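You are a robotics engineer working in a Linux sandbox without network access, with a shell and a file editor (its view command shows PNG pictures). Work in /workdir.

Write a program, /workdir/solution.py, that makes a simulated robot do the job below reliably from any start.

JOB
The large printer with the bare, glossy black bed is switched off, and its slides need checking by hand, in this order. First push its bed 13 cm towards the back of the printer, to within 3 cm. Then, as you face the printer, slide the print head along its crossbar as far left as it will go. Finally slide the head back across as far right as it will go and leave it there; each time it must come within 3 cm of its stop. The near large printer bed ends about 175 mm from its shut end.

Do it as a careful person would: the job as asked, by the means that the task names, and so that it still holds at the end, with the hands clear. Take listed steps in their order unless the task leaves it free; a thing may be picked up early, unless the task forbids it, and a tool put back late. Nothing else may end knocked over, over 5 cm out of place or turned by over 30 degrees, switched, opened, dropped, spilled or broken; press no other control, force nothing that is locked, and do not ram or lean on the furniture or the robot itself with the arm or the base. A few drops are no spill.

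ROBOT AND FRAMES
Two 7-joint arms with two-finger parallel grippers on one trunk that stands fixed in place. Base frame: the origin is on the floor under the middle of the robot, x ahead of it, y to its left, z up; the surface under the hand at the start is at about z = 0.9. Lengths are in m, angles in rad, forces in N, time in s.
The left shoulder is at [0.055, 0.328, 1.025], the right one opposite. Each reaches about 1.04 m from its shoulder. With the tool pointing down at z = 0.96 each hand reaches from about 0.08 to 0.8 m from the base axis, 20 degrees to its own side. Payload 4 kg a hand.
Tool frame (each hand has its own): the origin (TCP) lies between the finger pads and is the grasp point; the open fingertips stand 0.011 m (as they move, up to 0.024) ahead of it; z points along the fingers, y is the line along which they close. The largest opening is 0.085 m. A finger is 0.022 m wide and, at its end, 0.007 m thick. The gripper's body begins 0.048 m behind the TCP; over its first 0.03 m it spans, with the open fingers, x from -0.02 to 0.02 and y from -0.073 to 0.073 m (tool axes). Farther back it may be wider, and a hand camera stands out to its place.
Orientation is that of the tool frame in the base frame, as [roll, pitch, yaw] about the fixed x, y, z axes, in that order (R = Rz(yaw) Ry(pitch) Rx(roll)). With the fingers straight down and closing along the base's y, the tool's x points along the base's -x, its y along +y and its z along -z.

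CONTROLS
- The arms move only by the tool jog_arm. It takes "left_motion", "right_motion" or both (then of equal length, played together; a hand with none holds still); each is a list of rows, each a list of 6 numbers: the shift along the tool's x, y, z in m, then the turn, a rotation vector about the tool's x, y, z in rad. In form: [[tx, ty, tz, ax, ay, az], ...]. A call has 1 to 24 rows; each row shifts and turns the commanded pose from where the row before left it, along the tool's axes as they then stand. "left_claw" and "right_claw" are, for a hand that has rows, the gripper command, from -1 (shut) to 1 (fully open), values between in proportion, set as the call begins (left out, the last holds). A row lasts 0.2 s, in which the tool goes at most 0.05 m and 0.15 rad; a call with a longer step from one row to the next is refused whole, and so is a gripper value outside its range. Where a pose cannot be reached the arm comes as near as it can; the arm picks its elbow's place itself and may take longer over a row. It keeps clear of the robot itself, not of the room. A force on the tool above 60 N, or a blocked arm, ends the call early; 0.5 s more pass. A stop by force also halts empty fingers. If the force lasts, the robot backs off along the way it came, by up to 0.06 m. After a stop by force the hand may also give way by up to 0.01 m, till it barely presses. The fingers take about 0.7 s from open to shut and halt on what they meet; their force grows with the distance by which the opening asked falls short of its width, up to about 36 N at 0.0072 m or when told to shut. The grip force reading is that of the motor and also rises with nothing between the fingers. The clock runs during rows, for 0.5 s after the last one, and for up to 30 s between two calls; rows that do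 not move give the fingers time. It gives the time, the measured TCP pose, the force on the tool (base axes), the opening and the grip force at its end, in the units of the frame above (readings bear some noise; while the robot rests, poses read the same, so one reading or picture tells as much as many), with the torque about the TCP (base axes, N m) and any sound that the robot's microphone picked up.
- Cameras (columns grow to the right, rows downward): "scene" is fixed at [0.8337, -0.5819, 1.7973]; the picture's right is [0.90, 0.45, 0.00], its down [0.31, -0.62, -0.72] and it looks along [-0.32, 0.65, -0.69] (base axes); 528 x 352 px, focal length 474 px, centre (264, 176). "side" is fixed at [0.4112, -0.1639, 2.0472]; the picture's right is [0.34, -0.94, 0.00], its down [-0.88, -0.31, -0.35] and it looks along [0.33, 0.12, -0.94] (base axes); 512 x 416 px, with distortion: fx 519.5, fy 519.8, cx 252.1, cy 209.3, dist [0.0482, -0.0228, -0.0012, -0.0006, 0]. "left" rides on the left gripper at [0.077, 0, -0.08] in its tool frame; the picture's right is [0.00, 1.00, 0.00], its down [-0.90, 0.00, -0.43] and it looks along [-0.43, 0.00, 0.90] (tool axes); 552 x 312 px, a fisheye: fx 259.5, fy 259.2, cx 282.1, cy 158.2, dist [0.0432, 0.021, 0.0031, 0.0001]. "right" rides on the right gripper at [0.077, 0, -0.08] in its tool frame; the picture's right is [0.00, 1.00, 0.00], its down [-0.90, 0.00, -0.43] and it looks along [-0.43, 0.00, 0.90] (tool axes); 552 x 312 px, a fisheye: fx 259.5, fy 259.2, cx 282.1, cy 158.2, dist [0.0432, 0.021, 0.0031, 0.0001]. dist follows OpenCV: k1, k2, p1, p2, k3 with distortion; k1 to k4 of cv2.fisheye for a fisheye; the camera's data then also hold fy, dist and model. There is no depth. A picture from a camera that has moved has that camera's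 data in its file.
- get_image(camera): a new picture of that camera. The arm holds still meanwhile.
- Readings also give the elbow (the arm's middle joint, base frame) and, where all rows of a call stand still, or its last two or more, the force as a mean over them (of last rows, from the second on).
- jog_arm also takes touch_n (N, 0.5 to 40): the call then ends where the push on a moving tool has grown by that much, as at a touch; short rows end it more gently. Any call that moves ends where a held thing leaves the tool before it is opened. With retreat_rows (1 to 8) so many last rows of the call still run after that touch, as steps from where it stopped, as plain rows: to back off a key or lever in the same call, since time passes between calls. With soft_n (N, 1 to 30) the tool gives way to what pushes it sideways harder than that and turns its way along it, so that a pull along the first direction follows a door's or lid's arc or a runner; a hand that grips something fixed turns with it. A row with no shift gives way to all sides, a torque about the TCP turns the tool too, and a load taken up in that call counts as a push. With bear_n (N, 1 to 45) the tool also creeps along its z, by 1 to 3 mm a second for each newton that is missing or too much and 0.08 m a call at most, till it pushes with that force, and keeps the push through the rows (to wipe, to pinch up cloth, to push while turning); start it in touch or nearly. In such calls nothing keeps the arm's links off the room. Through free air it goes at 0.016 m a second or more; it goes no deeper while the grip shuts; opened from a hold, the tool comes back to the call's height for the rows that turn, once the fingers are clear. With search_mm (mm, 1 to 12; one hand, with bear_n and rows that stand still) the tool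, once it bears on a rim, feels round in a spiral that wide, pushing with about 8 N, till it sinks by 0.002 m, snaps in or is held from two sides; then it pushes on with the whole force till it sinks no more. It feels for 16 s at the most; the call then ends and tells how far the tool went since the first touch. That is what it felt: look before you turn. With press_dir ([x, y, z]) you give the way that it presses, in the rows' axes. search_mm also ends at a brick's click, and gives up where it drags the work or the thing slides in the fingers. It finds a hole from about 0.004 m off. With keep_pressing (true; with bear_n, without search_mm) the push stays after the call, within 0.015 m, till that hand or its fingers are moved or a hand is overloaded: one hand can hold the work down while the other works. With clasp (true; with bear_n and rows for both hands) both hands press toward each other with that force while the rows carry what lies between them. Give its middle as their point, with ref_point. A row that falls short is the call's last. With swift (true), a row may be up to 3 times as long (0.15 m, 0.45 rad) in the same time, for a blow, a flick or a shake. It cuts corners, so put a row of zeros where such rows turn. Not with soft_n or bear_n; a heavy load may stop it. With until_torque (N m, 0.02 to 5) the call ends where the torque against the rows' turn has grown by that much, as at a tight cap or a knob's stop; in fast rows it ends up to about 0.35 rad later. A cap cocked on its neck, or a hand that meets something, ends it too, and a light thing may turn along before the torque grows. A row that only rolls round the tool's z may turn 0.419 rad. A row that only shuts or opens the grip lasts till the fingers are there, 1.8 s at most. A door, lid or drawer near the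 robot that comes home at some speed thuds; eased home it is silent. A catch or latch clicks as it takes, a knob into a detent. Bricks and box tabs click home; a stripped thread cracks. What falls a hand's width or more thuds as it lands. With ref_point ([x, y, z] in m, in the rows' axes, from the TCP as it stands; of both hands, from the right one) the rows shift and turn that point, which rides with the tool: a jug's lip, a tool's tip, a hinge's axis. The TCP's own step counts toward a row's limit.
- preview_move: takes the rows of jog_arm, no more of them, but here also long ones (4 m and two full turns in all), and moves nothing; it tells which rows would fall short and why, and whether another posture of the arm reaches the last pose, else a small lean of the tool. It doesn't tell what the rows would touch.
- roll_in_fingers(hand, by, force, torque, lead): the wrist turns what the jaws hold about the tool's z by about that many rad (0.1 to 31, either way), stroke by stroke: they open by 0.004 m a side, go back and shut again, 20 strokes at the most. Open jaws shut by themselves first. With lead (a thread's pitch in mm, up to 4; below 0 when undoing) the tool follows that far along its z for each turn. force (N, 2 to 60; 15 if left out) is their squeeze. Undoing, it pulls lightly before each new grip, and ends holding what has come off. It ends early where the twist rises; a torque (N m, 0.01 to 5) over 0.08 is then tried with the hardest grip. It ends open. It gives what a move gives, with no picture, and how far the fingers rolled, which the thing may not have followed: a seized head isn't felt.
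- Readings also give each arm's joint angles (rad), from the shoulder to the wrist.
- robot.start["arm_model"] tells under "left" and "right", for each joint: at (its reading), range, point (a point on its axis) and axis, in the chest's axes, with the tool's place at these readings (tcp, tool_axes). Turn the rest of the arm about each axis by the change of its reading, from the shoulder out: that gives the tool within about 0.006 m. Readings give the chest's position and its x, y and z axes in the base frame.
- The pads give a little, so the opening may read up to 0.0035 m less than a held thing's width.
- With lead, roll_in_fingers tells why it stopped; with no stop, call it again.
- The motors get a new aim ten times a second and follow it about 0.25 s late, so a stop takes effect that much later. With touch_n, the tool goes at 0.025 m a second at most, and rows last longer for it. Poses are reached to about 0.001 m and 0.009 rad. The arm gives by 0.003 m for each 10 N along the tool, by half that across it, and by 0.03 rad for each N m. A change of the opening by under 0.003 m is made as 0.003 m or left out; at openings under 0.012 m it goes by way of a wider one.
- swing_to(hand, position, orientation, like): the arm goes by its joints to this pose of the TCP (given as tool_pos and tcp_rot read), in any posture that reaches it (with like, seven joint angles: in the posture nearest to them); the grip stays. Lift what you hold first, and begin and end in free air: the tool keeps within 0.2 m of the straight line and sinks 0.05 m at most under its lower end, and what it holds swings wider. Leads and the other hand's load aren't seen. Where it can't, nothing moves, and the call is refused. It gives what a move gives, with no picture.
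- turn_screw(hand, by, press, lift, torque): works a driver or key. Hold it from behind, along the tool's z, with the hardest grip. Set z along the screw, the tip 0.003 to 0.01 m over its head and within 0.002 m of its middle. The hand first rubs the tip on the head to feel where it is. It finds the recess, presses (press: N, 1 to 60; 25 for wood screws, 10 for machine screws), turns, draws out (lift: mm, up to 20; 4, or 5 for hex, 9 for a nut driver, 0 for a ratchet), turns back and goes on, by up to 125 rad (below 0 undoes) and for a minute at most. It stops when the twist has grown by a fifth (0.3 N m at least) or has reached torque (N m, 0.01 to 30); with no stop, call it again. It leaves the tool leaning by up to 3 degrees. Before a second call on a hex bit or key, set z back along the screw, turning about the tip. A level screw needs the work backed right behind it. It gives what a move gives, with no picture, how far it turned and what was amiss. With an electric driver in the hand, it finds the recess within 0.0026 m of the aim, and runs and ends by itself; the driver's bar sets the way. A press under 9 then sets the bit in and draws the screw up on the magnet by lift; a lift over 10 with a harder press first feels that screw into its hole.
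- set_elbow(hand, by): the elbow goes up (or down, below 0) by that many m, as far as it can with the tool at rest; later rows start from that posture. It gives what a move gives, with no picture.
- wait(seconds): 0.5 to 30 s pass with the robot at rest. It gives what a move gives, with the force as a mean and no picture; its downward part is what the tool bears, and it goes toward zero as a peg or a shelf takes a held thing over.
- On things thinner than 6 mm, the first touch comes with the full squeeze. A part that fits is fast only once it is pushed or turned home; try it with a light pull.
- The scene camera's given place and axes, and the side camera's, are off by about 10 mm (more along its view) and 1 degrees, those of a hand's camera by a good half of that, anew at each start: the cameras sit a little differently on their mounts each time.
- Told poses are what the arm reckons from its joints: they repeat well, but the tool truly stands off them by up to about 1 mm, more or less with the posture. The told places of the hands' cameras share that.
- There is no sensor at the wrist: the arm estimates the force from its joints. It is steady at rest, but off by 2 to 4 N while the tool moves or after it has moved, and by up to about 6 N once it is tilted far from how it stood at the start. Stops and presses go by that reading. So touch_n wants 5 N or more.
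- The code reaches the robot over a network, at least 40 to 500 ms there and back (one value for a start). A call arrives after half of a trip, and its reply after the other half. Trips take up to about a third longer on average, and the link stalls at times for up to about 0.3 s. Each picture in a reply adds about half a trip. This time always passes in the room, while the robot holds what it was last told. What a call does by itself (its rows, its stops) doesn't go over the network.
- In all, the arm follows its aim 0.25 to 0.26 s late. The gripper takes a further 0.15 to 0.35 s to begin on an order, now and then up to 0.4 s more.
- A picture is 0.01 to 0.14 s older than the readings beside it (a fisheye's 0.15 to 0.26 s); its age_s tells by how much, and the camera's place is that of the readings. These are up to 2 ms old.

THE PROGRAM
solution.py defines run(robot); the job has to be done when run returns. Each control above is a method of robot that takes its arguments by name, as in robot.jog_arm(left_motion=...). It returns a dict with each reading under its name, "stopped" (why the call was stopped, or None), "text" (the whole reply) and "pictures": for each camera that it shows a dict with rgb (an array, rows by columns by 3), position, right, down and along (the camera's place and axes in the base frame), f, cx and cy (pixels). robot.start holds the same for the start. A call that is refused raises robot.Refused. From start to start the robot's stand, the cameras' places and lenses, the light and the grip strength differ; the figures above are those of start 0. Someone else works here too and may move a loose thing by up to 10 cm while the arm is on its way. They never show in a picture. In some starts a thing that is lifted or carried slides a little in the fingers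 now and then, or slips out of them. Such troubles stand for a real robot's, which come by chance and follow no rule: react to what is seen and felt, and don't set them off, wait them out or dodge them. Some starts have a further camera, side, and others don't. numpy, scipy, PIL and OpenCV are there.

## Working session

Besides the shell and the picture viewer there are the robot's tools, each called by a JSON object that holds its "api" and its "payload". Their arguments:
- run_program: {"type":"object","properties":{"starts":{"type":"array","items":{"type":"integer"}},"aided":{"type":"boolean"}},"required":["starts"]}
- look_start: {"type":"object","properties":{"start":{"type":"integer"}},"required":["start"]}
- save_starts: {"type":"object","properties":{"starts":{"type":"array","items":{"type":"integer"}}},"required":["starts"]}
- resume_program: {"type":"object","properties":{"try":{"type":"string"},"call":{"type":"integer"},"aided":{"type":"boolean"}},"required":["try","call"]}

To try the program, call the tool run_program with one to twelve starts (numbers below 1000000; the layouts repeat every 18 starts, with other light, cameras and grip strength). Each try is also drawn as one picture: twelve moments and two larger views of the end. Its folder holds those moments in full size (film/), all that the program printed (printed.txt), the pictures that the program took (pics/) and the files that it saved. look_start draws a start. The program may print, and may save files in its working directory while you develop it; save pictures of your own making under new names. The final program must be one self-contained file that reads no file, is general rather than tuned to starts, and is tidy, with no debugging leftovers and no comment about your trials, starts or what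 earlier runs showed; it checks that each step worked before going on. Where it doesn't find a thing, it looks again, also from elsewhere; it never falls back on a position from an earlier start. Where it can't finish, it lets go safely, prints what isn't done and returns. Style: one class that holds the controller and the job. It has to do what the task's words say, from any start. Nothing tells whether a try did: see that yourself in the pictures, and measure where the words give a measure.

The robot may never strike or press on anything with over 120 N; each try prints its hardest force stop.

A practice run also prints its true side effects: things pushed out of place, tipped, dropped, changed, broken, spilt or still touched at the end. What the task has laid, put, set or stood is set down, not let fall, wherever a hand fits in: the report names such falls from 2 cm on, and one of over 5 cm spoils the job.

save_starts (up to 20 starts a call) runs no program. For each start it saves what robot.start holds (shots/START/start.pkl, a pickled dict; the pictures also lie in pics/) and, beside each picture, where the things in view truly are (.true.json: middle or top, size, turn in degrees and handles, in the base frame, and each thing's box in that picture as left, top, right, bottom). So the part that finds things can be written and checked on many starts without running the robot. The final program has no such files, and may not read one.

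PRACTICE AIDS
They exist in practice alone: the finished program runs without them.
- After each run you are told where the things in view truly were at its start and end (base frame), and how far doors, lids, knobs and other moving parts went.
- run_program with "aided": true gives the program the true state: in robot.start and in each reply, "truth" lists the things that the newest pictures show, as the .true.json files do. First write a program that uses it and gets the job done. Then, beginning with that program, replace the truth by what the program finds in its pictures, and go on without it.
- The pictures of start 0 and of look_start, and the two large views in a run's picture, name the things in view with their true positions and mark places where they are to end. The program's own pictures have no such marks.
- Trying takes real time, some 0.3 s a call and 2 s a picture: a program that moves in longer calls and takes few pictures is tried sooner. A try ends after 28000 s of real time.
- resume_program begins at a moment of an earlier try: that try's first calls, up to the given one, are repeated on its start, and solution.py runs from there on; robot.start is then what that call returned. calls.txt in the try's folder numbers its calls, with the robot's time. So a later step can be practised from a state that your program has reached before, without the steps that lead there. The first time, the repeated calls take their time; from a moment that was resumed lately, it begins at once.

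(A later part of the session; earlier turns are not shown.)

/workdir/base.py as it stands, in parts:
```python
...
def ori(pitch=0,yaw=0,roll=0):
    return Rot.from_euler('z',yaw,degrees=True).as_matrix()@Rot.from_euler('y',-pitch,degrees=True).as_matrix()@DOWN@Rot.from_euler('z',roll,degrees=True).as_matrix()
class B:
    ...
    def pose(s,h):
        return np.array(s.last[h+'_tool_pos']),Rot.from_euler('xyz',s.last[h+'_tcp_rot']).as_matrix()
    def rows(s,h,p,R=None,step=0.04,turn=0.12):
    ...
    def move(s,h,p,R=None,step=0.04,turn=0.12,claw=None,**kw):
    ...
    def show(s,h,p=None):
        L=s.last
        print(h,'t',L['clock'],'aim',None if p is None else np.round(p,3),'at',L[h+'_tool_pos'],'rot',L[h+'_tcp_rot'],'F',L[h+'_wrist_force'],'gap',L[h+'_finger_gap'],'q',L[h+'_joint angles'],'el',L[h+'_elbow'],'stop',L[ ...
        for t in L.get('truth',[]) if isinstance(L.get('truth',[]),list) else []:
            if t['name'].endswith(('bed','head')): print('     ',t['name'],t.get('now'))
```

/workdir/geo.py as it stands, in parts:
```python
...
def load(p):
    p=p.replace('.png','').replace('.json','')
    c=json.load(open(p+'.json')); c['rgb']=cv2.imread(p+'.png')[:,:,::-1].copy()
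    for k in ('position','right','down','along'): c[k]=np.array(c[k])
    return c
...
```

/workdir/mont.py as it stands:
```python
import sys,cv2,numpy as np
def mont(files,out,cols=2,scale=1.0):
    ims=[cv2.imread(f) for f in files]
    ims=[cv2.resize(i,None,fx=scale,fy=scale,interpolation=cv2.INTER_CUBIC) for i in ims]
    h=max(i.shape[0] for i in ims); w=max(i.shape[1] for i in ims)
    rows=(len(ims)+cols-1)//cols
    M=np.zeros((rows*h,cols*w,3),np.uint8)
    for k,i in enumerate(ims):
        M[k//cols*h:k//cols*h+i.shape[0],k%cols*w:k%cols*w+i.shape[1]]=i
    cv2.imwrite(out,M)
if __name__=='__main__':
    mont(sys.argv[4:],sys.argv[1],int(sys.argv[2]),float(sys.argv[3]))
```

View /workdir/v/a.png

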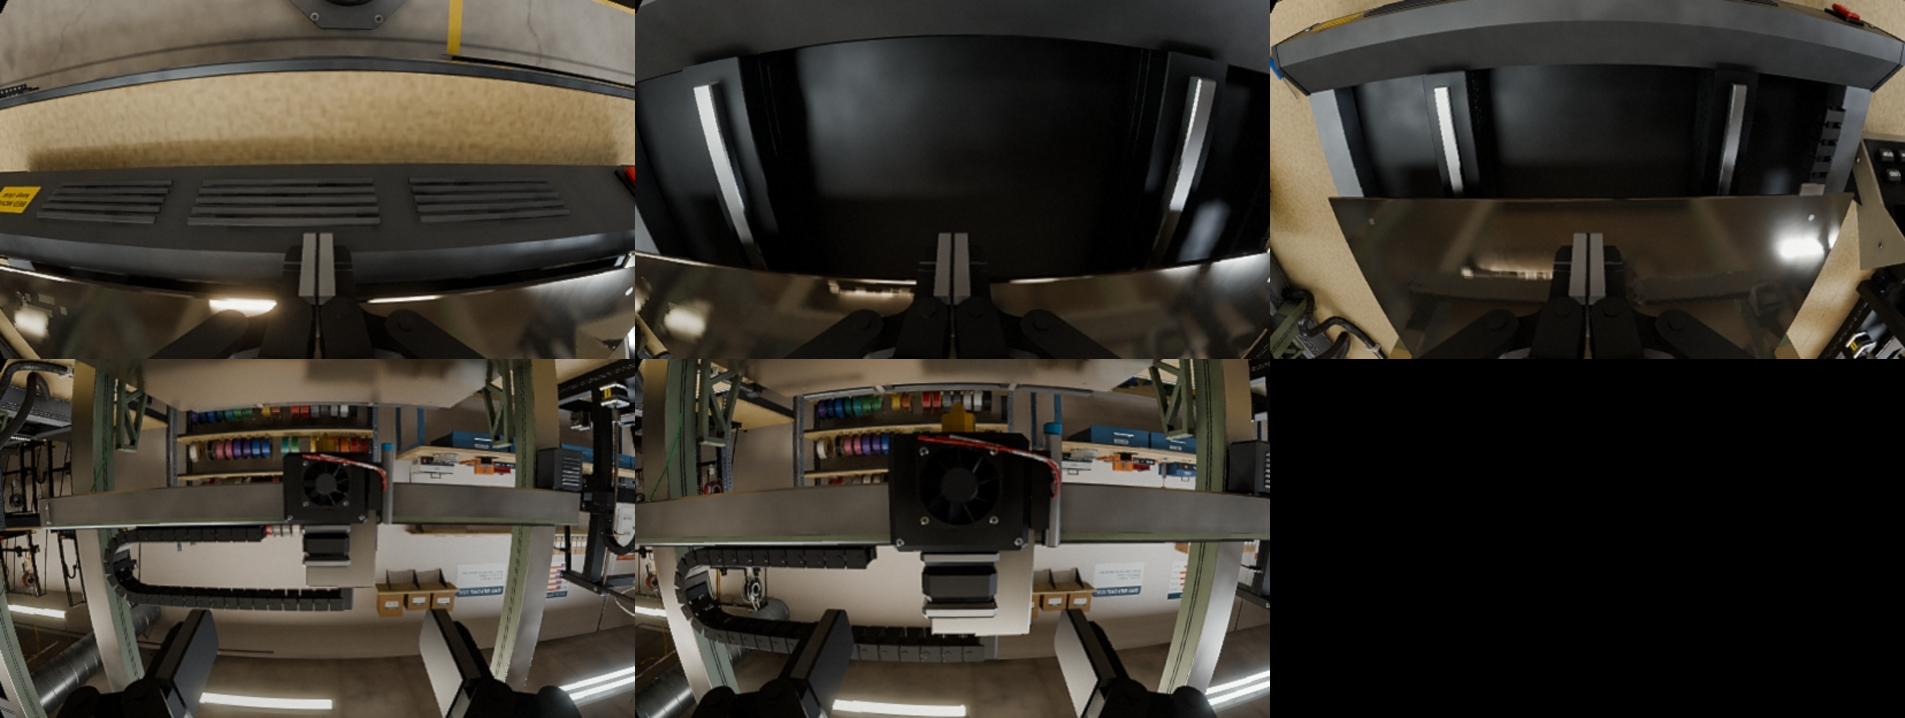

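```bash
cd /workdir; sed -i "s/if t\['name'\].endswith(('bed','head'))/if t['name'].endswith(('bed','head','gantry'))/" base.py; python3 - <<'E'
import re
s=open('/workdir/base.py').read()
i=s.index("        print(h,'t'")
s=s[:i]+'''        tr={t['name'].split()[-1]:t.get('now') for t in (L.get('truth') or []) if t['name'].startswith('near') and t['name'].endswith(('bed','head','gantry'))}
        print(h[0],L['clock'],'aim',None if p is None else np.round(p,3),'at',L[h+'_tool_pos'],'F',L[h+'_wrist_force'],'gap',L[h+'_finger_gap'],L[h+'_grasp_force'],'q',np.round(L[h+'_joint angles'],2).tolist(),tr,L['stopped'] or '')
'''
open('/workdir/base.py','w').write(s)
E
cat base.py > solution.py; cat >> solution.py <<'E'
def run(robot):
    b=B(robot)
    h='right'
    R=ori(80)
    b.move(h,[0.72,-0.068,1.227],R)
    b.move(h,[0.80,-0.068,1.227],R,step=0.003,touch_n=7)
    print(b.last['text'])
    robot.get_image(camera=h)
    b.move(h,[0.765,-0.068,1.227],R,step=0.01)
    b.move(h,[0.765,-0.068,1.227],R,claw=0.15)
    b.last=robot.wait(seconds=1); b.show(h)
    robot.get_image(camera=h)
    y=-0.068
    for i in range(8):
        y+=0.04
        if b.move(h,[0.765,y,1.227],R,step=0.005,touch_n=20)['stopped']: break
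    print(b.last['text'])
    robot.get_image(camera=h)
    y=b.pose(h)[0][1]
    for i in range(10):
        y-=0.04
        if b.move(h,[0.765,y,1.227],R,step=0.005,touch_n=20)['stopped']: break
    robot.get_image(camera=h)
    y=b.pose(h)[0][1]
    b.move(h,[0.765,y+0.003,1.227],R,claw=1)
    b.move(h,[0.65,y+0.003,1.227],R)
    robot.get_image(camera=h)
E
python3 - <<'E'
import pickle
for s in range(18):
    d=pickle.load(open(f'/workdir/shots/{s}/start.pkl','rb'))
    print(s,d['left_joint angles'],d['right_joint angles'],d['pictures']['left']['rgb'].shape,d['pictures']['left']['f'],d['pictures']['right']['f'],d['pictures']['right'].get('model'))
E
```

```text
0 [-1.89, -0.344, -1.367, 1.567, -0.337, 1.639, -2.63] [1.41, -0.127, 1.295, 1.623, 0.124, 1.555, 3.023] (312, 552, 3) 259.5 259.5 fisheye
1 [-1.861, -0.267, -1.443, 1.566, -0.265, 1.606, -2.73] [-1.185, 0.508, -1.831, 1.567, 0.492, 1.698, 2.529] (312, 552, 3) 259.5 259.5 fisheye
2 [-1.892, -0.342, -1.37, 1.567, -0.333, 1.637, -2.628] [1.817, -0.48, 1.225, 1.621, 0.452, 1.682, 2.571] (312, 552, 3) 259.5 259.5 fisheye
3 [-1.892, -0.344, -1.367, 1.567, -0.339, 1.639, -2.628] [1.408, -0.129, 1.295, 1.621, 0.124, 1.555, 3.023] (312, 552, 3) 259.5 259.5 fisheye
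4 [-1.894, -0.344, -1.368, 1.569, -0.339, 1.641, -2.627] [1.405, -0.127, 1.295, 1.621, 0.122, 1.555, 3.025] (312, 552, 3) 259.5 259.5 fisheye
5 [1.82, -0.483, 1.223, 1.621, 0.456, 1.684, 2.56] [1.82, -0.483, 1.223, 1.621, 0.456, 1.684, 2.56] (312, 552, 3) 259.5 259.5 fisheye
6 [-1.904, -0.361, -1.354, 1.569, -0.353, 1.649, -2.606] [1.826, -0.49, 1.22, 1.621, 0.459, 1.688, 2.552] (312, 552, 3) 259.5 259.5 fisheye
7 [-1.902, -0.36, -1.356, 1.569, -0.351, 1.649, -2.608] [1.826, -0.489, 1.22, 1.621, 0.461, 1.688, 2.552] (312, 552, 3) 259.5 259.5 fisheye
8 [-1.854, -0.236, -1.475, 1.567, -0.236, 1.595, -2.766] [1.82, -0.482, 1.223, 1.62, 0.456, 1.684, 2.56] (312, 552, 3) 259.5 259.5 fisheye
9 [-1.894, -0.344, -1.368, 1.569, -0.339, 1.641, -2.628] [1.41, -0.129, 1.295, 1.621, 0.126, 1.555, 3.021] (312, 552, 3) 259.5 259.5 fisheye
10 [-1.854, -0.236, -1.477, 1.567, -0.234, 1.595, -2.766] [1.82, -0.483, 1.223, 1.62, 0.456, 1.684, 2.559] (312, 552, 3) 259.5 259.5 fisheye
11 [-1.897, -0.342, -1.368, 1.567, -0.34, 1.644, -2.63] [1.405, -0.126, 1.295, 1.623, 0.124, 1.555, 3.025] (312, 552, 3) 259.5 259.5 fisheye
12 [-1.904, -0.361, -1.354, 1.569, -0.353, 1.649, -2.606] [1.826, -0.489, 1.22, 1.62, 0.461, 1.688, 2.552] (312, 552, 3) 259.5 259.5 fisheye
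13 [-1.89, -0.337, -1.375, 1.567, -0.332, 1.637, -2.637] [-1.881, -0.314, -1.398, 1.569, -0.309, 1.627, -2.667] (312, 552, 3) 259.5 259.5 fisheye
14 [1.822, -0.483, 1.225, 1.62, 0.456, 1.684, 2.564] [1.819, -0.483, 1.223, 1.621, 0.454, 1.684, 2.559] (312, 552, 3) 259.5 259.5 fisheye
15 [-1.894, -0.344, -1.367, 1.567, -0.339, 1.639, -2.627] [1.408, -0.129, 1.295, 1.623, 0.126, 1.557, 3.023] (312, 552, 3) 259.5 259.5 fisheye
16 [-1.894, -0.342, -1.365, 1.567, -0.337, 1.641, -2.627] [1.407, -0.127, 1.297, 1.621, 0.124, 1.553, 3.025] (312, 552, 3) 259.5 259.5 fisheye
17 [1.819, -0.483, 1.223, 1.621, 0.456, 1.684, 2.56] [1.82, -0.483, 1.223, 1.621, 0.456, 1.682, 2.56] (312, 552, 3) 259.5 259.5 fisheye
```

{"api": "resume_program", "payload": {"try": "003_start0", "call": 25, "aided": true}}

```text
start 0: the program ran to its end; ended at 81 s after 32 calls; force stops 0; side effects: none; picture: runs/004_start0/film.png
truly, at the start (base frame, m): near large printer bed middle [0.659, -0.085, 1.002], slid to -0.105 (shut -0.15, open 0.2); near large printer print head middle [0.798, -0.122, 1.22], slid to -0.02 (shut -0.22, open 0.1); near large printer print key middle [0.517, 0.316, 0.999], slid to -0.0 (shut 0.0, open 0.003); near large printer home key middle [0.501, 0.316, 0.982], slid to -0.0 (shut 0.0, open 0.003); near large printer heat key middle [0.517, 0.28, 0.999], slid to -0.0 (shut 0.0, open 0.003); near large printer probe key middle [0.501, 0.28, 0.982], slid to -0.0 (shut 0.0, open 0.003); near large printer load key middle [0.517, 0.244, 0.999], slid to -0.0 (shut 0.0, open 0.003); near large printer stop key middle [0.501, 0.244, 0.982], slid to -0.0 (shut 0.0, open 0.003); near large printer power switch middle [0.364, 0.155, 0.964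], turned to -7.0 degrees (shut -7.0, open 7.0); hex driver middle [0.394, -0.512, 0.904], turned -145.0 degrees; far large printer home key middle [0.525, -0.634, 1.011], slid to -0.0 (shut 0.0, open 0.003); far large printer print key middle [0.541, -0.634, 1.029], slid to -0.0 (shut 0.0, open 0.003); far large printer probe key middle [0.525, -0.67, 1.011], slid to -0.0 (shut 0.0, open 0.003); far large printer heat key middle [0.541, -0.67, 1.029], slid to -0.0 (shut 0.0, open 0.003); solid bed glue tin middle [0.66, 0.49, 0.911], turned -90.0 degrees; far large printer stop key middle [0.525, -0.706, 1.011], slid to -0.0 (shut 0.0, open 0.003)
truly, at the end (base frame, m): near large printer bed middle [0.792, -0.085, 1.002], slid to 0.028 (shut -0.15, open 0.2); near large printer print head middle [0.798, -0.242, 1.219], slid to 0.1 (shut -0.22, open 0.1); near large printer print key middle [0.517, 0.316, 0.999], slid to -0.0 (shut 0.0, open 0.003); near large printer home key middle [0.501, 0.316, 0.982], slid to -0.0 (shut 0.0, open 0.003); near large printer heat key middle [0.517, 0.28, 0.999], slid to -0.0 (shut 0.0, open 0.003); near large printer probe key middle [0.501, 0.28, 0.982], slid to -0.0 (shut 0.0, open 0.003); near large printer gantry middle [0.826, -0.072, 1.182], slid to 0.1071 (shut 0.0, open 0.44); near large printer load key middle [0.517, 0.244, 0.999], slid to -0.0 (shut 0.0, open 0.003); near large printer stop key middle [0.501, 0.244, 0.982], slid to -0.0 (shut 0.0, open 0.003); near large printer power switch middle [0.364, 0.155, 0.964], turned to -7.0 degrees (shut -7.0, open 7.0); solid bed glue tin middle [0.66, 0.49, 0.911], turned -90.0 degrees; foam glue dabber middle [0.66, 0.6, 0.932], turned -180.0 degrees; bench printer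 power switch middle [0.713, 0.532, 0.931], turned to -7.0 degrees (shut -7.0, open 7.0)
truly, parts that move: near large printer bed slides from -150 (shut) to 200 (open) mm: -105 at the start, -105 to 28 on the way, 28 at the end; near large printer print head slides from -220 (shut) to 100 (open) mm: -20 at the start, -39.9 to 100 on the way, 100 at the end; near large printer print key slides from 0 (shut) to 3 (open) mm: -0 at the start, -0 to -0 on the way, -0 at the end; near large printer home key slides from 0 (shut) to 3 (open) mm: -0 at the start, -0 to -0 on the way, -0 at the end; near large printer heat key slides from 0 (shut) to 3 (open) mm: -0 at the start, -0 to -0 on the way, -0 at the end; near large printer probe key slides from 0 (shut) to 3 (open) mm: -0 at the start, -0 to -0 on the way, -0 at the end; near large printer load key slides from 0 (shut) to 3 (open) mm: -0 at the start, -0 to -0 on the way, -0 at the end; near large printer stop key slides from 0 (shut) to 3 (open) mm: -0 at the start, -0 to -0 on the way, -0 at the end
 -0.96, 1.62, 1.46, 2.35, 1.38, 1.62] {'bed': 0.028, 'head': -0.0399, 'gantry': 0.1075} 
clock: 64.3
left_tool_pos: [0.3738, 0.3347, 1.1299]
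left_tcp_rot: [3.14, 0.002, 3.141]
left_wrist_force: [0.0, -1.3, 0.0]
left_ft_torque: [0.16, 0.12, -0.16]
left_finger_gap: 0.0852
left_grasp_force: 0.1
left_joint angles: [-1.89, -0.344, -1.365, 1.567, -0.337, 1.641, -2.628]
left_elbow: [0.0971, 0.1859, 1.4189]
right_tool_pos: [0.7657, -0.0401, 1.2272]
right_tcp_rot: [3.096, 1.393, 3.089]
right_wrist_force: [0.7, -5.2, -4.6]
right_ft_torque: [0.17, -0.48, -0.29]
right_finger_gap: 0.05
right_grasp_force: 3.3
right_joint angles: [3.058, -0.962, 1.623, 1.463, 2.346, 1.379, 1.618]
right_elbow: [0.4011, -0.347, 1.2709]
right hand out of reach, approached as far as the arm can: row 1 (row 1: joint 1 at its end (1 is at the shoulder); short by 0.005 m and 0.0 rad)
right joints allow a turn about the tool's z of: [4.712, -1.396]
chest position: [-0.0003, -0.0004, 1.0249]
chest axes: [[1.0, 0.0, 0.0001], [0.0, 1.0, 0.0002], [-0.0001, -0.0002, 1.0]]
r 67.1 aim [ 0.765 -0.08   1.227] at [0.7644, -0.0708, 1.2262] F [6.5, 8.5, -4.8] gap 0.0496 2.6 q [2.95, -0.94, 1.59, 1.54, 2.33, 1.34, 1.6] {'bed': 0.028, 'head': -0.0173, 'gantry': 0.1074} 
r 69.8 aim [ 0.765 -0.12   1.227] at [0.7643, -0.1195, 1.2263] F [4.6, 9.7, -4.7] gap 0.0496 2.8 q [2.81, -0.92, 1.56, 1.63, 2.32, 1.29, 1.6] {'bed': 0.028, 'head': 0.0314, 'gantry': 0.1073} 
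r 72.3 aim [ 0.765 -0.16   1.227] at [0.7641, -0.159, 1.2265] F [3.0, 10.0, -8.0] gap 0.0496 2.5 q [2.7, -0.93, 1.52, 1.68, 2.32, 1.25, 1.6] {'bed': 0.028, 'head': 0.0711, 'gantry': 0.1072} 
r 74.8 aim [ 0.765 -0.2    1.227] at [0.7649, -0.1891, 1.227] F [9.9, 22.5, -7.5] gap 0.0512 7.8 q [2.61, -0.94, 1.47, 1.72, 2.31, 1.21, 1.63] {'bed': 0.028, 'head': 0.1, 'gantry': 0.1072} 
r 78.1 aim [ 0.765 -0.24   1.227] at [0.762, -0.1872, 1.2298] F [4.0, 5.3, -3.3] gap 0.0496 0.8 q [2.52, -0.94, 1.45, 1.75, 2.31, 1.05, 1.65] {'bed': 0.028, 'head': 0.1, 'gantry': 0.1071} stopped in row 11 (right hand): the arm was blocked (hand on something outside); the commanded pose is now the measured one
r 79.5 aim [ 0.765 -0.184  1.227] at [0.764, -0.1875, 1.2263] F [4.3, 1.7, -4.5] gap 0.0852 0.0 q [2.62, -0.9, 1.52, 1.72, 2.31, 1.19, 1.58] {'bed': 0.028, 'head': 0.1, 'gantry': 0.1071} 
r 81.0 aim [ 0.65  -0.184  1.227] at [0.6506, -0.1835, 1.2268] F [3.6, 1.3, -4.0] gap 0.0852 0.1 q [2.52, -0.77, 1.36, 2.01, 2.18, 1.38, 1.42] {'bed': 0.028, 'head': 0.1, 'gantry': 0.1071}
```

```bash
cd /workdir; d=$(ls -d runs/* | tail -1); echo $d; cut -c1-420 $d/printed.txt | grep -v -e ^left_ -e ^chest; ls $d/pics; python3 mont.py v/a.png 3 1.15 $(ls $d/pics/*right.png | tail -6)
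```

```text
runs/004_start0
r 39.3 aim [ 0.72  -0.068  1.227] at [0.7191, -0.0674, 1.2282] F [1.6, 2.1, -6.2] gap 0.0848 0.0 q [2.99, -0.66, 1.89, 1.66, 2.13, 1.18, 1.36] {'bed': 0.028, 'head': -0.02, 'gantry': 0.108} 
r 44.9 aim [ 0.8   -0.068  1.227] at [0.783, -0.0636, 1.2267] F [2.3, 0.9, -4.4] gap 0.0856 0.7 q [3.03, -0.77, 1.94, 1.47, 2.18, 1.09, 1.47] {'bed': 0.028, 'head': -0.02, 'gantry': 0.108} stopped in row 24 (right hand): the force on the tool changed by as much as was asked; the commanded pose now lies on the row's line, as far along as the tool got
clock: 44.9
right_tool_pos: [0.783, -0.0636, 1.2267]
right_tcp_rot: [-3.12, 1.395, -3.107]
right_wrist_force: [2.3, 0.9, -4.4]
right_ft_torque: [-0.08, -0.57, -0.13]
right_finger_gap: 0.0856
right_grasp_force: 0.7
right_joint angles: [3.028, -0.766, 1.937, 1.47, 2.18, 1.087, 1.468]
right_elbow: [0.3471, -0.3479, 1.3321]
right joints allow a turn about the tool's z of: [5.061, -1.571]
stopped in row 24 (right hand): the force on the tool changed by as much as was asked; the commanded pose now lies on the row's line, as far along as the tool got
r 46.2 aim [ 0.765 -0.068  1.227] at [0.766, -0.0687, 1.2275] F [4.1, 1.2, -5.2] gap 0.0848 0.1 q [3.02, -0.74, 1.93, 1.52, 2.17, 1.13, 1.44] {'bed': 0.028, 'head': -0.02, 'gantry': 0.1079} 
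r 47.6 aim [ 0.765 -0.068  1.227] at [0.7645, -0.0674, 1.2261] F [3.6, 0.8, -4.7] gap 0.0492 0.0 q [3.02, -0.74, 1.93, 1.53, 2.17, 1.13, 1.43] {'bed': 0.028, 'head': -0.02, 'gantry': 0.1079} 
r 49.4 aim None at [0.7645, -0.0675, 1.2261] F [3.5, 0.8, -4.8] gap 0.0492 0.1 q [3.02, -0.74, 1.93, 1.53, 2.17, 1.13, 1.43] {'bed': 0.028, 'head': -0.02, 'gantry': 0.1079} 
r 51.7 aim [ 0.765 -0.028  1.227] at [0.7655, -0.042, 1.2273] F [1.7, -5.7, -4.3] gap 0.05 3.4 q [3.06, -0.99, 1.59, 1.47, 2.38, 1.41, 1.64] {'bed': 0.028, 'head': -0.0378, 'gantry': 0.1078} 
r 52.6 aim [0.765 0.012 1.227] at [0.7657, -0.0418, 1.2273] F [1.4, -6.0, -3.6] gap 0.05 3.0 q [3.06, -0.96, 1.63, 1.46, 2.35, 1.38, 1.61] {'bed': 0.028, 'head': -0.0384, 'gantry': 0.1078} 
r 53.5 aim [0.765 0.052 1.227] at [0.7657, -0.0413, 1.2273] F [1.1, -6.5, -3.8] gap 0.05 3.3 q [3.06, -0.96, 1.63, 1.46, 2.35, 1.39, 1.61] {'bed': 0.028, 'head': -0.0388, 'gantry': 0.1078} 
r 55.3 aim [0.765 0.092 1.227] at [0.7656, -0.0411, 1.2273] F [1.2, -6.5, -3.9] gap 0.05 3.1 q [3.06, -0.96, 1.63, 1.46, 2.35, 1.39, 1.61] {'bed': 0.028, 'head': -0.0388, 'gantry': 0.1077} 
r 57.1 aim [0.765 0.132 1.227] at [0.7656, -0.0411, 1.2272] F [1.2, -6.4, -3.8] gap 0.05 3.4 q [3.06, -0.96, 1.63, 1.46, 2.35, 1.39, 1.61] {'bed': 0.028, 'head': -0.0389, 'gantry': 0.1077} 
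r 59.0 aim [0.765 0.172 1.227] at [0.7657, -0.0403, 1.2273] F [0.5, -5.7, -4.6] gap 0.05 3.2 q [3.06, -0.96, 1.62, 1.46, 2.35, 1.38, 1.62] {'bed': 0.028, 'head': -0.0396, 'gantry': 0.1076} 
r 61.7 aim [0.765 0.212 1.227] at [0.7657, -0.0402, 1.2272] F [0.8, -5.6, -4.4] gap 0.05 3.6 q [3.06, -0.96, 1.62, 1.46, 2.35, 1.38, 1.62] {'bed': 0.028, 'head': -0.0398, 'gantry': 0.1075} 
r 64.3 aim [0.765 0.252 1.227] at [0.7657, -0.0401, 1.2272] F [0.7, -5.2, -4.6] gap 0.05 3.3 q [3.06, -0.96, 1.62, 1.46, 2.35, 1.38, 1.62] {'bed': 0.028, 'head': -0.0399, 'gantry': 0.1075} 
clock: 64.3
right_tool_pos: [0.7657, -0.0401, 1.2272]
right_tcp_rot: [3.096, 1.393, 3.089]
right_wrist_force: [0.7, -5.2, -4.6]
right_ft_torque: [0.17, -0.48, -0.29]
right_finger_gap: 0.05
right_grasp_force: 3.3
right_joint angles: [3.058, -0.962, 1.623, 1.463, 2.346, 1.379, 1.618]
right_elbow: [0.4011, -0.347, 1.2709]
right hand out of reach, approached as far as the arm can: row 1 (row 1: joint 1 at its end (1 is at the shoulder); short by 0.005 m and 0.0 rad)
right joints allow a turn about the tool's z of: [4.712, -1.396]
r 67.1 aim [ 0.765 -0.08   1.227] at [0.7644, -0.0708, 1.2262] F [6.5, 8.5, -4.8] gap 0.0496 2.6 q [2.95, -0.94, 1.59, 1.54, 2.33, 1.34, 1.6] {'bed': 0.028, 'head': -0.0173, 'gantry': 0.1074} 
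r 69.8 aim [ 0.765 -0.12   1.227] at [0.7643, -0.1195, 1.2263] F [4.6, 9.7, -4.7] gap 0.0496 2.8 q [2.81, -0.92, 1.56, 1.63, 2.32, 1.29, 1.6] {'bed': 0.028, 'head': 0.0314, 'gantry': 0.1073} 
r 72.3 aim [ 0.765 -0.16   1.227] at [0.7641, -0.159, 1.2265] F [3.0, 10.0, -8.0] gap 0.0496 2.5 q [2.7, -0.93, 1.52, 1.68, 2.32, 1.25, 1.6] {'bed': 0.028, 'head': 0.0711, 'gantry': 0.1072} 
r 74.8 aim [ 0.765 -0.2    1.227] at [0.7649, -0.1891, 1.227] F [9.9, 22.5, -7.5] gap 0.0512 7.8 q [2.61, -0.94, 1.47, 1.72, 2.31, 1.21, 1.63] {'bed': 0.028, 'head': 0.1, 'gantry': 0.1072} 
r 78.1 aim [ 0.765 -0.24   1.227] at [0.762, -0.1872, 1.2298] F [4.0, 5.3, -3.3] gap 0.0496 0.8 q [2.52, -0.94, 1.45, 1.75, 2.31, 1.05, 1.65] {'bed': 0.028, 'head': 0.1, 'gantry': 0.1071} stopped in row 11 (right hand): the arm was blocked (hand on something outside); the commanded pose is now the measured one
r 79.5 aim [ 0.765 -0.184  1.227] at [0.764, -0.1875, 1.2263] F [4.3, 1.7, -4.5] gap 0.0852 0.0 q [2.62, -0.9, 1.52, 1.72, 2.31, 1.19, 1.58] {'bed': 0.028, 'head': 0.1, 'gantry': 0.1071} 
r 81.0 aim [ 0.65  -0.184  1.227] at [0.6506, -0.1835, 1.2268] F [3.6, 1.3, -4.0] gap 0.0852 0.1 q [2.52, -0.77, 1.36, 2.01, 2.18, 1.38, 1.42] {'bed': 0.028, 'head': 0.1, 'gantry': 0.1071} 
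031_right.json
031_right.png
036_right.json
036_right.png
040_right.json
040_right.png
059_right.json
059_right.png
067_right.json
067_right.png
071_right.json
071_right.png
```

View /workdir/v/a.png

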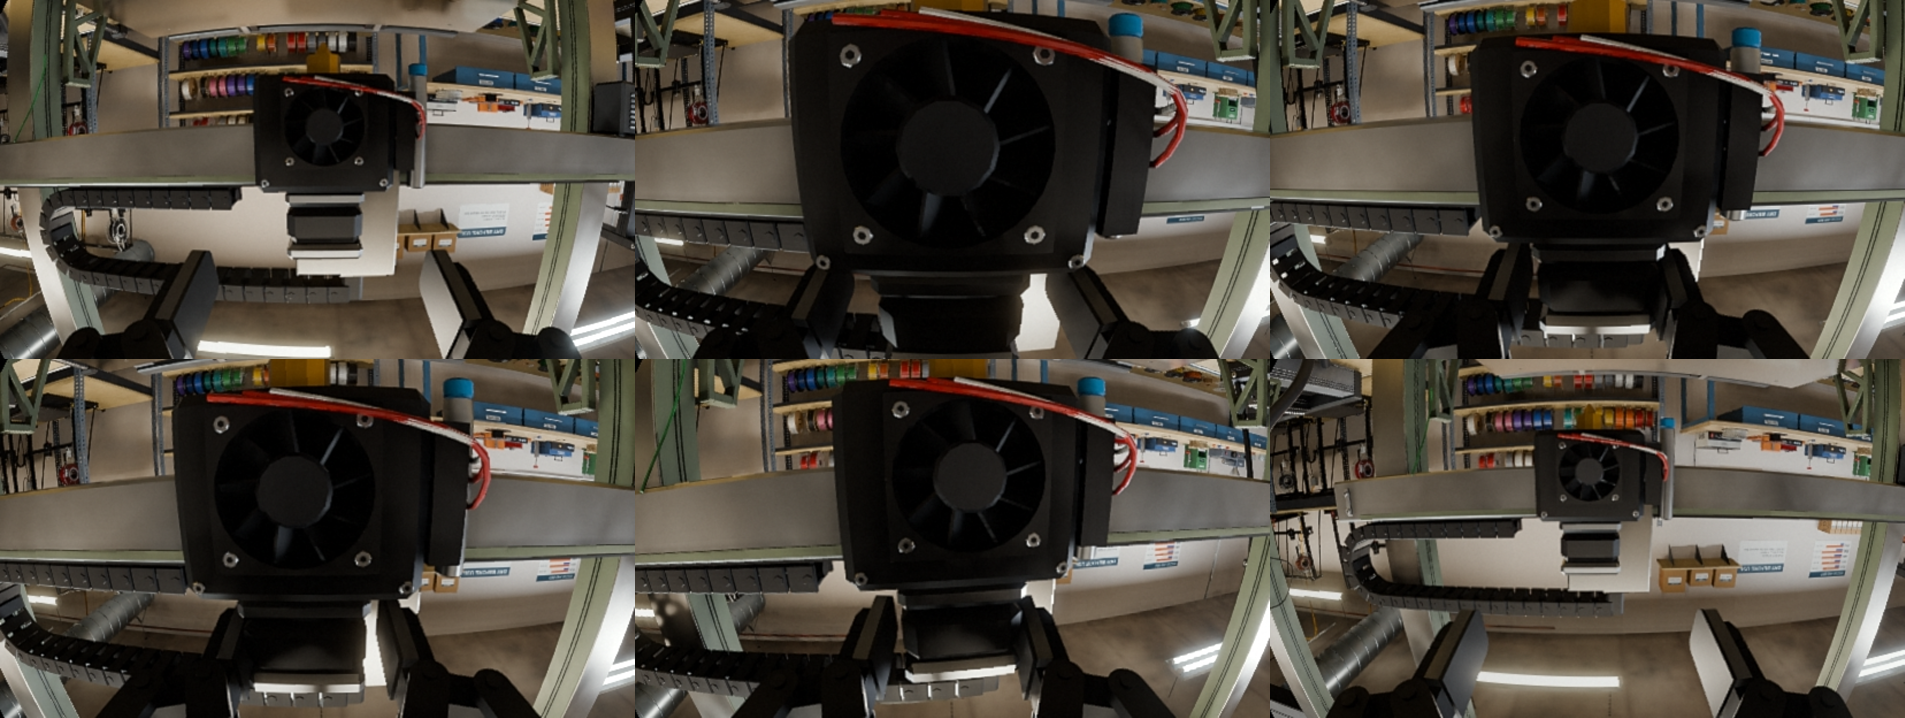

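```bash
cd /workdir; cat > ik.py <<'E'
import pickle,numpy as np
from scipy.spatial.transform import Rotation as Rot
from scipy.optimize import least_squares
from base import ori
np.set_printoptions(precision=2,suppress=True)
d=pickle.load(open('shots/0/start.pkl','rb'))
def fk(h,q):
    m=d['arm_model'][h]; R=np.eye(3);t=np.zeros(3);pts=[]
    for a,p,ax,qi in zip(m['at'],m['point'],m['axis'],q):
        p=np.array(p); pts.append(R@p+t+[0,0,1.025])
        Ri=Rot.from_rotvec(np.array(ax)/np.linalg.norm(ax)*(qi-a)).as_matrix()
        t=R@(p-Ri@p)+t;R=R@Ri
    return R@np.array(m['tcp'])+t+[0,0,1.025],R@np.array(m['tool_axes']).T,pts
def ik(h,p,R,q0):
    def f(q):
        P,Q,_=fk(h,q); return np.r_[P-p,0.3*Rot.from_matrix(Q.T@R).as_rotvec(),0.01*q[2]]
    r=least_squares(f,q0); return r.x,np.abs(r.fun[:6]).max()
if __name__=='__main__':
  for h,s in (('right',-1),('left',1)):
    q=[0.6,0,0,1.7,0.3,1.2,2.4]
    for p,R in [([0.36,s*0.04,1.25],ori(20)),([0.36,s*0.04,1.10],ori(30)),([0.36,s*0.04,1.03],ori(0)),([0.52,s*0.04,1.03],ori(0)),([0.49,s*0.04,1.10],ori(30))]:
        q,e=ik(h,np.array(p),R,q); print(h,p,q,round(e,4),fk(h,q)[2][3])
    q=[0.8,0,0,1.9,1.4,0.9,-1.5]
    for p in [[0.55,s*0.04,1.25],[0.62,s*0.04,1.23],[0.765,s*0.04,1.23],[0.765,-s*0.19,1.23],[0.765,s*0.04,1.23],[0.765,s*0.24,1.23],[0.62,s*0.24,1.23]]:
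        q,e=ik(h,np.array(p),ori(80,0,180),q); print(h,p,q,round(e,4),fk(h,q)[2][3])
E
python3 ik.py
```

```text
right [0.36, -0.04, 1.25] [0.98 0.12 0.   1.13 0.29 1.68 2.23] 0.0 [ 0.09 -0.29  1.44]
right [0.36, -0.04, 1.1] [1.1  0.05 0.   1.77 0.52 1.13 1.86] 0.0 [ 0.07 -0.31  1.45]
right [0.36, -0.04, 1.03] [ 0.77  0.28 -0.    1.58  0.    1.28  2.38] 0.0 [ 0.15 -0.25  1.43]
right [0.52, -0.04, 1.03] [ 0.56  0.58 -0.    1.11  0.    1.45  2.58] 0.0 [ 0.26 -0.21  1.38]
right [0.49, -0.04, 1.1] [0.81 0.22 0.   1.56 0.44 1.02 2.17] 0.0 [ 0.13 -0.27  1.44]
right [0.55, -0.04, 1.25] [ 1.    0.15 -0.    1.88  1.66  0.98 -2.  ] 0.0 [ 0.1  -0.28  1.44]
right [0.62, -0.04, 1.23] [ 0.85  0.26 -0.    1.8   1.77  0.85 -2.07] 0.0 [ 0.14 -0.25  1.43]
right [0.765, -0.04, 1.23] [ 0.63  0.5  -0.    1.44  1.78  0.63 -1.95] 0.0 [ 0.23 -0.22  1.4 ]
right [0.765, 0.19, 1.23] [ 0.91  0.95 -0.    0.58  1.32  0.94 -1.38] 0.0 [ 0.27 -0.06  1.27]
right [0.765, -0.04, 1.23] [ 0.63  0.5  -0.    1.44  1.78  0.63 -1.95] 0.0 [ 0.23 -0.22  1.4 ]
right [0.765, -0.24, 1.23] [ 0.22  0.31 -0.    1.72  2.48  0.36 -2.55] 0.0 [ 0.19 -0.31  1.43]
right [0.62, -0.24, 1.23] [ 0.34  0.    0.    2.11  2.36  0.48 -2.48] 0.0 [ 0.06 -0.33  1.45]
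left [0.36, 0.04, 1.25] [ 0.98  0.12 -0.    1.13  0.29  1.68  2.23] 0.0 [0.09 0.29 1.44]
left [0.36, 0.04, 1.1] [ 1.1   0.05 -0.    1.77  0.52  1.12  1.86] 0.0 [0.07 0.31 1.45]
left [0.36, 0.04, 1.03] [ 0.77  0.28 -0.    1.58 -0.    1.28  2.38] 0.0 [0.15 0.25 1.43]
left [0.52, 0.04, 1.03] [ 0.56  0.58 -0.    1.11 -0.    1.45  2.58] 0.0 [0.26 0.21 1.38]
left [0.49, 0.04, 1.1] [ 0.81  0.22 -0.    1.56  0.44  1.02  2.17] 0.0 [0.13 0.27 1.44]
left [0.55, 0.04, 1.25] [ 1.    0.15 -0.    1.88  1.66  0.98 -2.  ] 0.0 [0.1  0.28 1.44]
left [0.62, 0.04, 1.23] [ 0.85  0.26  0.    1.8   1.77  0.85 -2.07] 0.0 [0.14 0.25 1.43]
left [0.765, 0.04, 1.23] [ 0.63  0.5   0.    1.44  1.77  0.63 -1.95] 0.0 [0.23 0.22 1.4 ]
left [0.765, -0.19, 1.23] [ 0.91  0.95  0.    0.58  1.32  0.94 -1.38] 0.0 [0.27 0.06 1.27]
left [0.765, 0.04, 1.23] [ 0.63  0.5  -0.    1.44  1.77  0.63 -1.95] 0.0 [0.23 0.22 1.4 ]
left [0.765, 0.24, 1.23] [ 0.22  0.31 -0.    1.72  2.48  0.36 -2.55] 0.0 [0.19 0.31 1.43]
left [0.62, 0.24, 1.23] [ 0.34  0.   -0.    2.11  2.36  0.48 -2.48] 0.0 [0.06 0.33 1.45]
```

```bash
cd /workdir; cat base.py > solution.py; cat >> solution.py <<'E'
def run(robot):
    b=B(robot)
    T={t['name']:t for t in robot.start['truth']}
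    yc=T['near large printer bed']['centre'][1]
    rl=b.rows('left',[0.36,0.24,1.26],ori(10),0.03); rr=b.rows('right',[0.36,-0.24,1.26],ori(10),0.03)
    n=max(len(rl),len(rr)); rl+=[[0]*6]*(n-len(rl)); rr+=[[0]*6]*(n-len(rr))
    b.last=robot.jog_arm(left_motion=rl,right_motion=rr); b.show('left'); b.show('right')
    robot.get_image(camera='left'); robot.get_image(camera='right')
    h='right' if yc<0 else 'left'; o='left' if h=='right' else 'right'; s=1 if h=='left' else -1
    b.move(o,[0.33,-s*0.42,1.22],ori(0))
    def swing(p,R,like):
        b.last=robot.swing_to(hand=h,position=list(map(float,p)),orientation=Rot.from_matrix(R).as_euler('xyz').tolist(),like=like); b.show(h,p)
    swing([0.38,yc,1.22],ori(20),[1.0,0.1,0,1.3,0.3,1.5,2.2])
    robot.get_image(camera=h)
    b.move(h,[0.37,yc,1.11],ori(30),claw=-1); robot.get_image(camera=h)
    b.move(h,[0.44,yc,1.07],ori(0))
    b.move(h,[0.44,yc,1.0],ori(0),step=0.003,touch_n=6)
    z=b.pose(h)[0][2]
    b.move(h,[0.44,yc,z+0.02],ori(0))
    b.move(h,[0.365,yc,z+0.02],ori(0))
    b.move(h,[0.365,yc,z-0.009],ori(0),step=0.004,touch_n=7)
    b.move(h,[0.43,yc,z-0.009],ori(0),step=0.004,touch_n=40)
    b.move(h,[0.518,yc,z-0.009],ori(0),step=0.005,touch_n=40)
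    b.move(h,[0.50,yc,z-0.009],ori(0))
    b.move(h,[0.50,yc,z+0.04],ori(0))
    b.move(h,[0.50,yc,1.11],ori(30)); robot.get_image(camera=h)
    b.move(h,[0.48,yc,1.25],ori(45),claw=1)
    R=ori(80,0,180)
    swing([0.55,yc,1.25],R,[1.0,0.15,0,1.9,1.7,1.0,-2.0]); robot.get_image(camera=h)
    y=yc+0.021
    b.move(h,[0.62,y+0.07,1.23],R); robot.get_image(camera=h)
    b.move(h,[0.62,y-0.05,1.23],R); robot.get_image(camera=h)
    b.move(h,[0.68,y,1.23],R); robot.get_image(camera=h)
    b.move(h,[0.765,y,1.23],R,step=0.005,touch_n=8)
    b.last=robot.jog_arm(**{h+'_motion':[[0]*6],h+'_claw':0.036/0.0425-1}); b.show(h)
    robot.get_image(camera=h)
    b.last=robot.jog_arm(**{h+'_motion':[[0]*6]*3,h+'_claw':0.048/0.0425-1}); b.show(h)
    F0=np.array(b.last[h+'_wrist_force'])
    for d in (1,-1):
        for i in range(12):
            Rn=b.pose(h)[1]
            row=list(Rn.T@np.array([0,d*0.004,0]))+[0,0,0]
            push=-d*(b.last[h+'_wrist_force'][1]-F0[1])
            b.last=robot.jog_arm(**{h+'_motion':[row]*12},touch_n=float(np.clip(22-push,5,40))); b.show(h)
            if b.last['stopped']: break
        b.last=robot.jog_arm(**{h+'_motion':[list(np.array(row)/2)]*8},touch_n=28); b.show(h)
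        robot.get_image(camera=h)
    p=b.pose(h)[0]
    b.move(h,p+[0,0.003,0],R,claw=1)
    b.move(h,[0.62,p[1],1.23],R); robot.get_image(camera=h)
E
```

```text
(no output)
```

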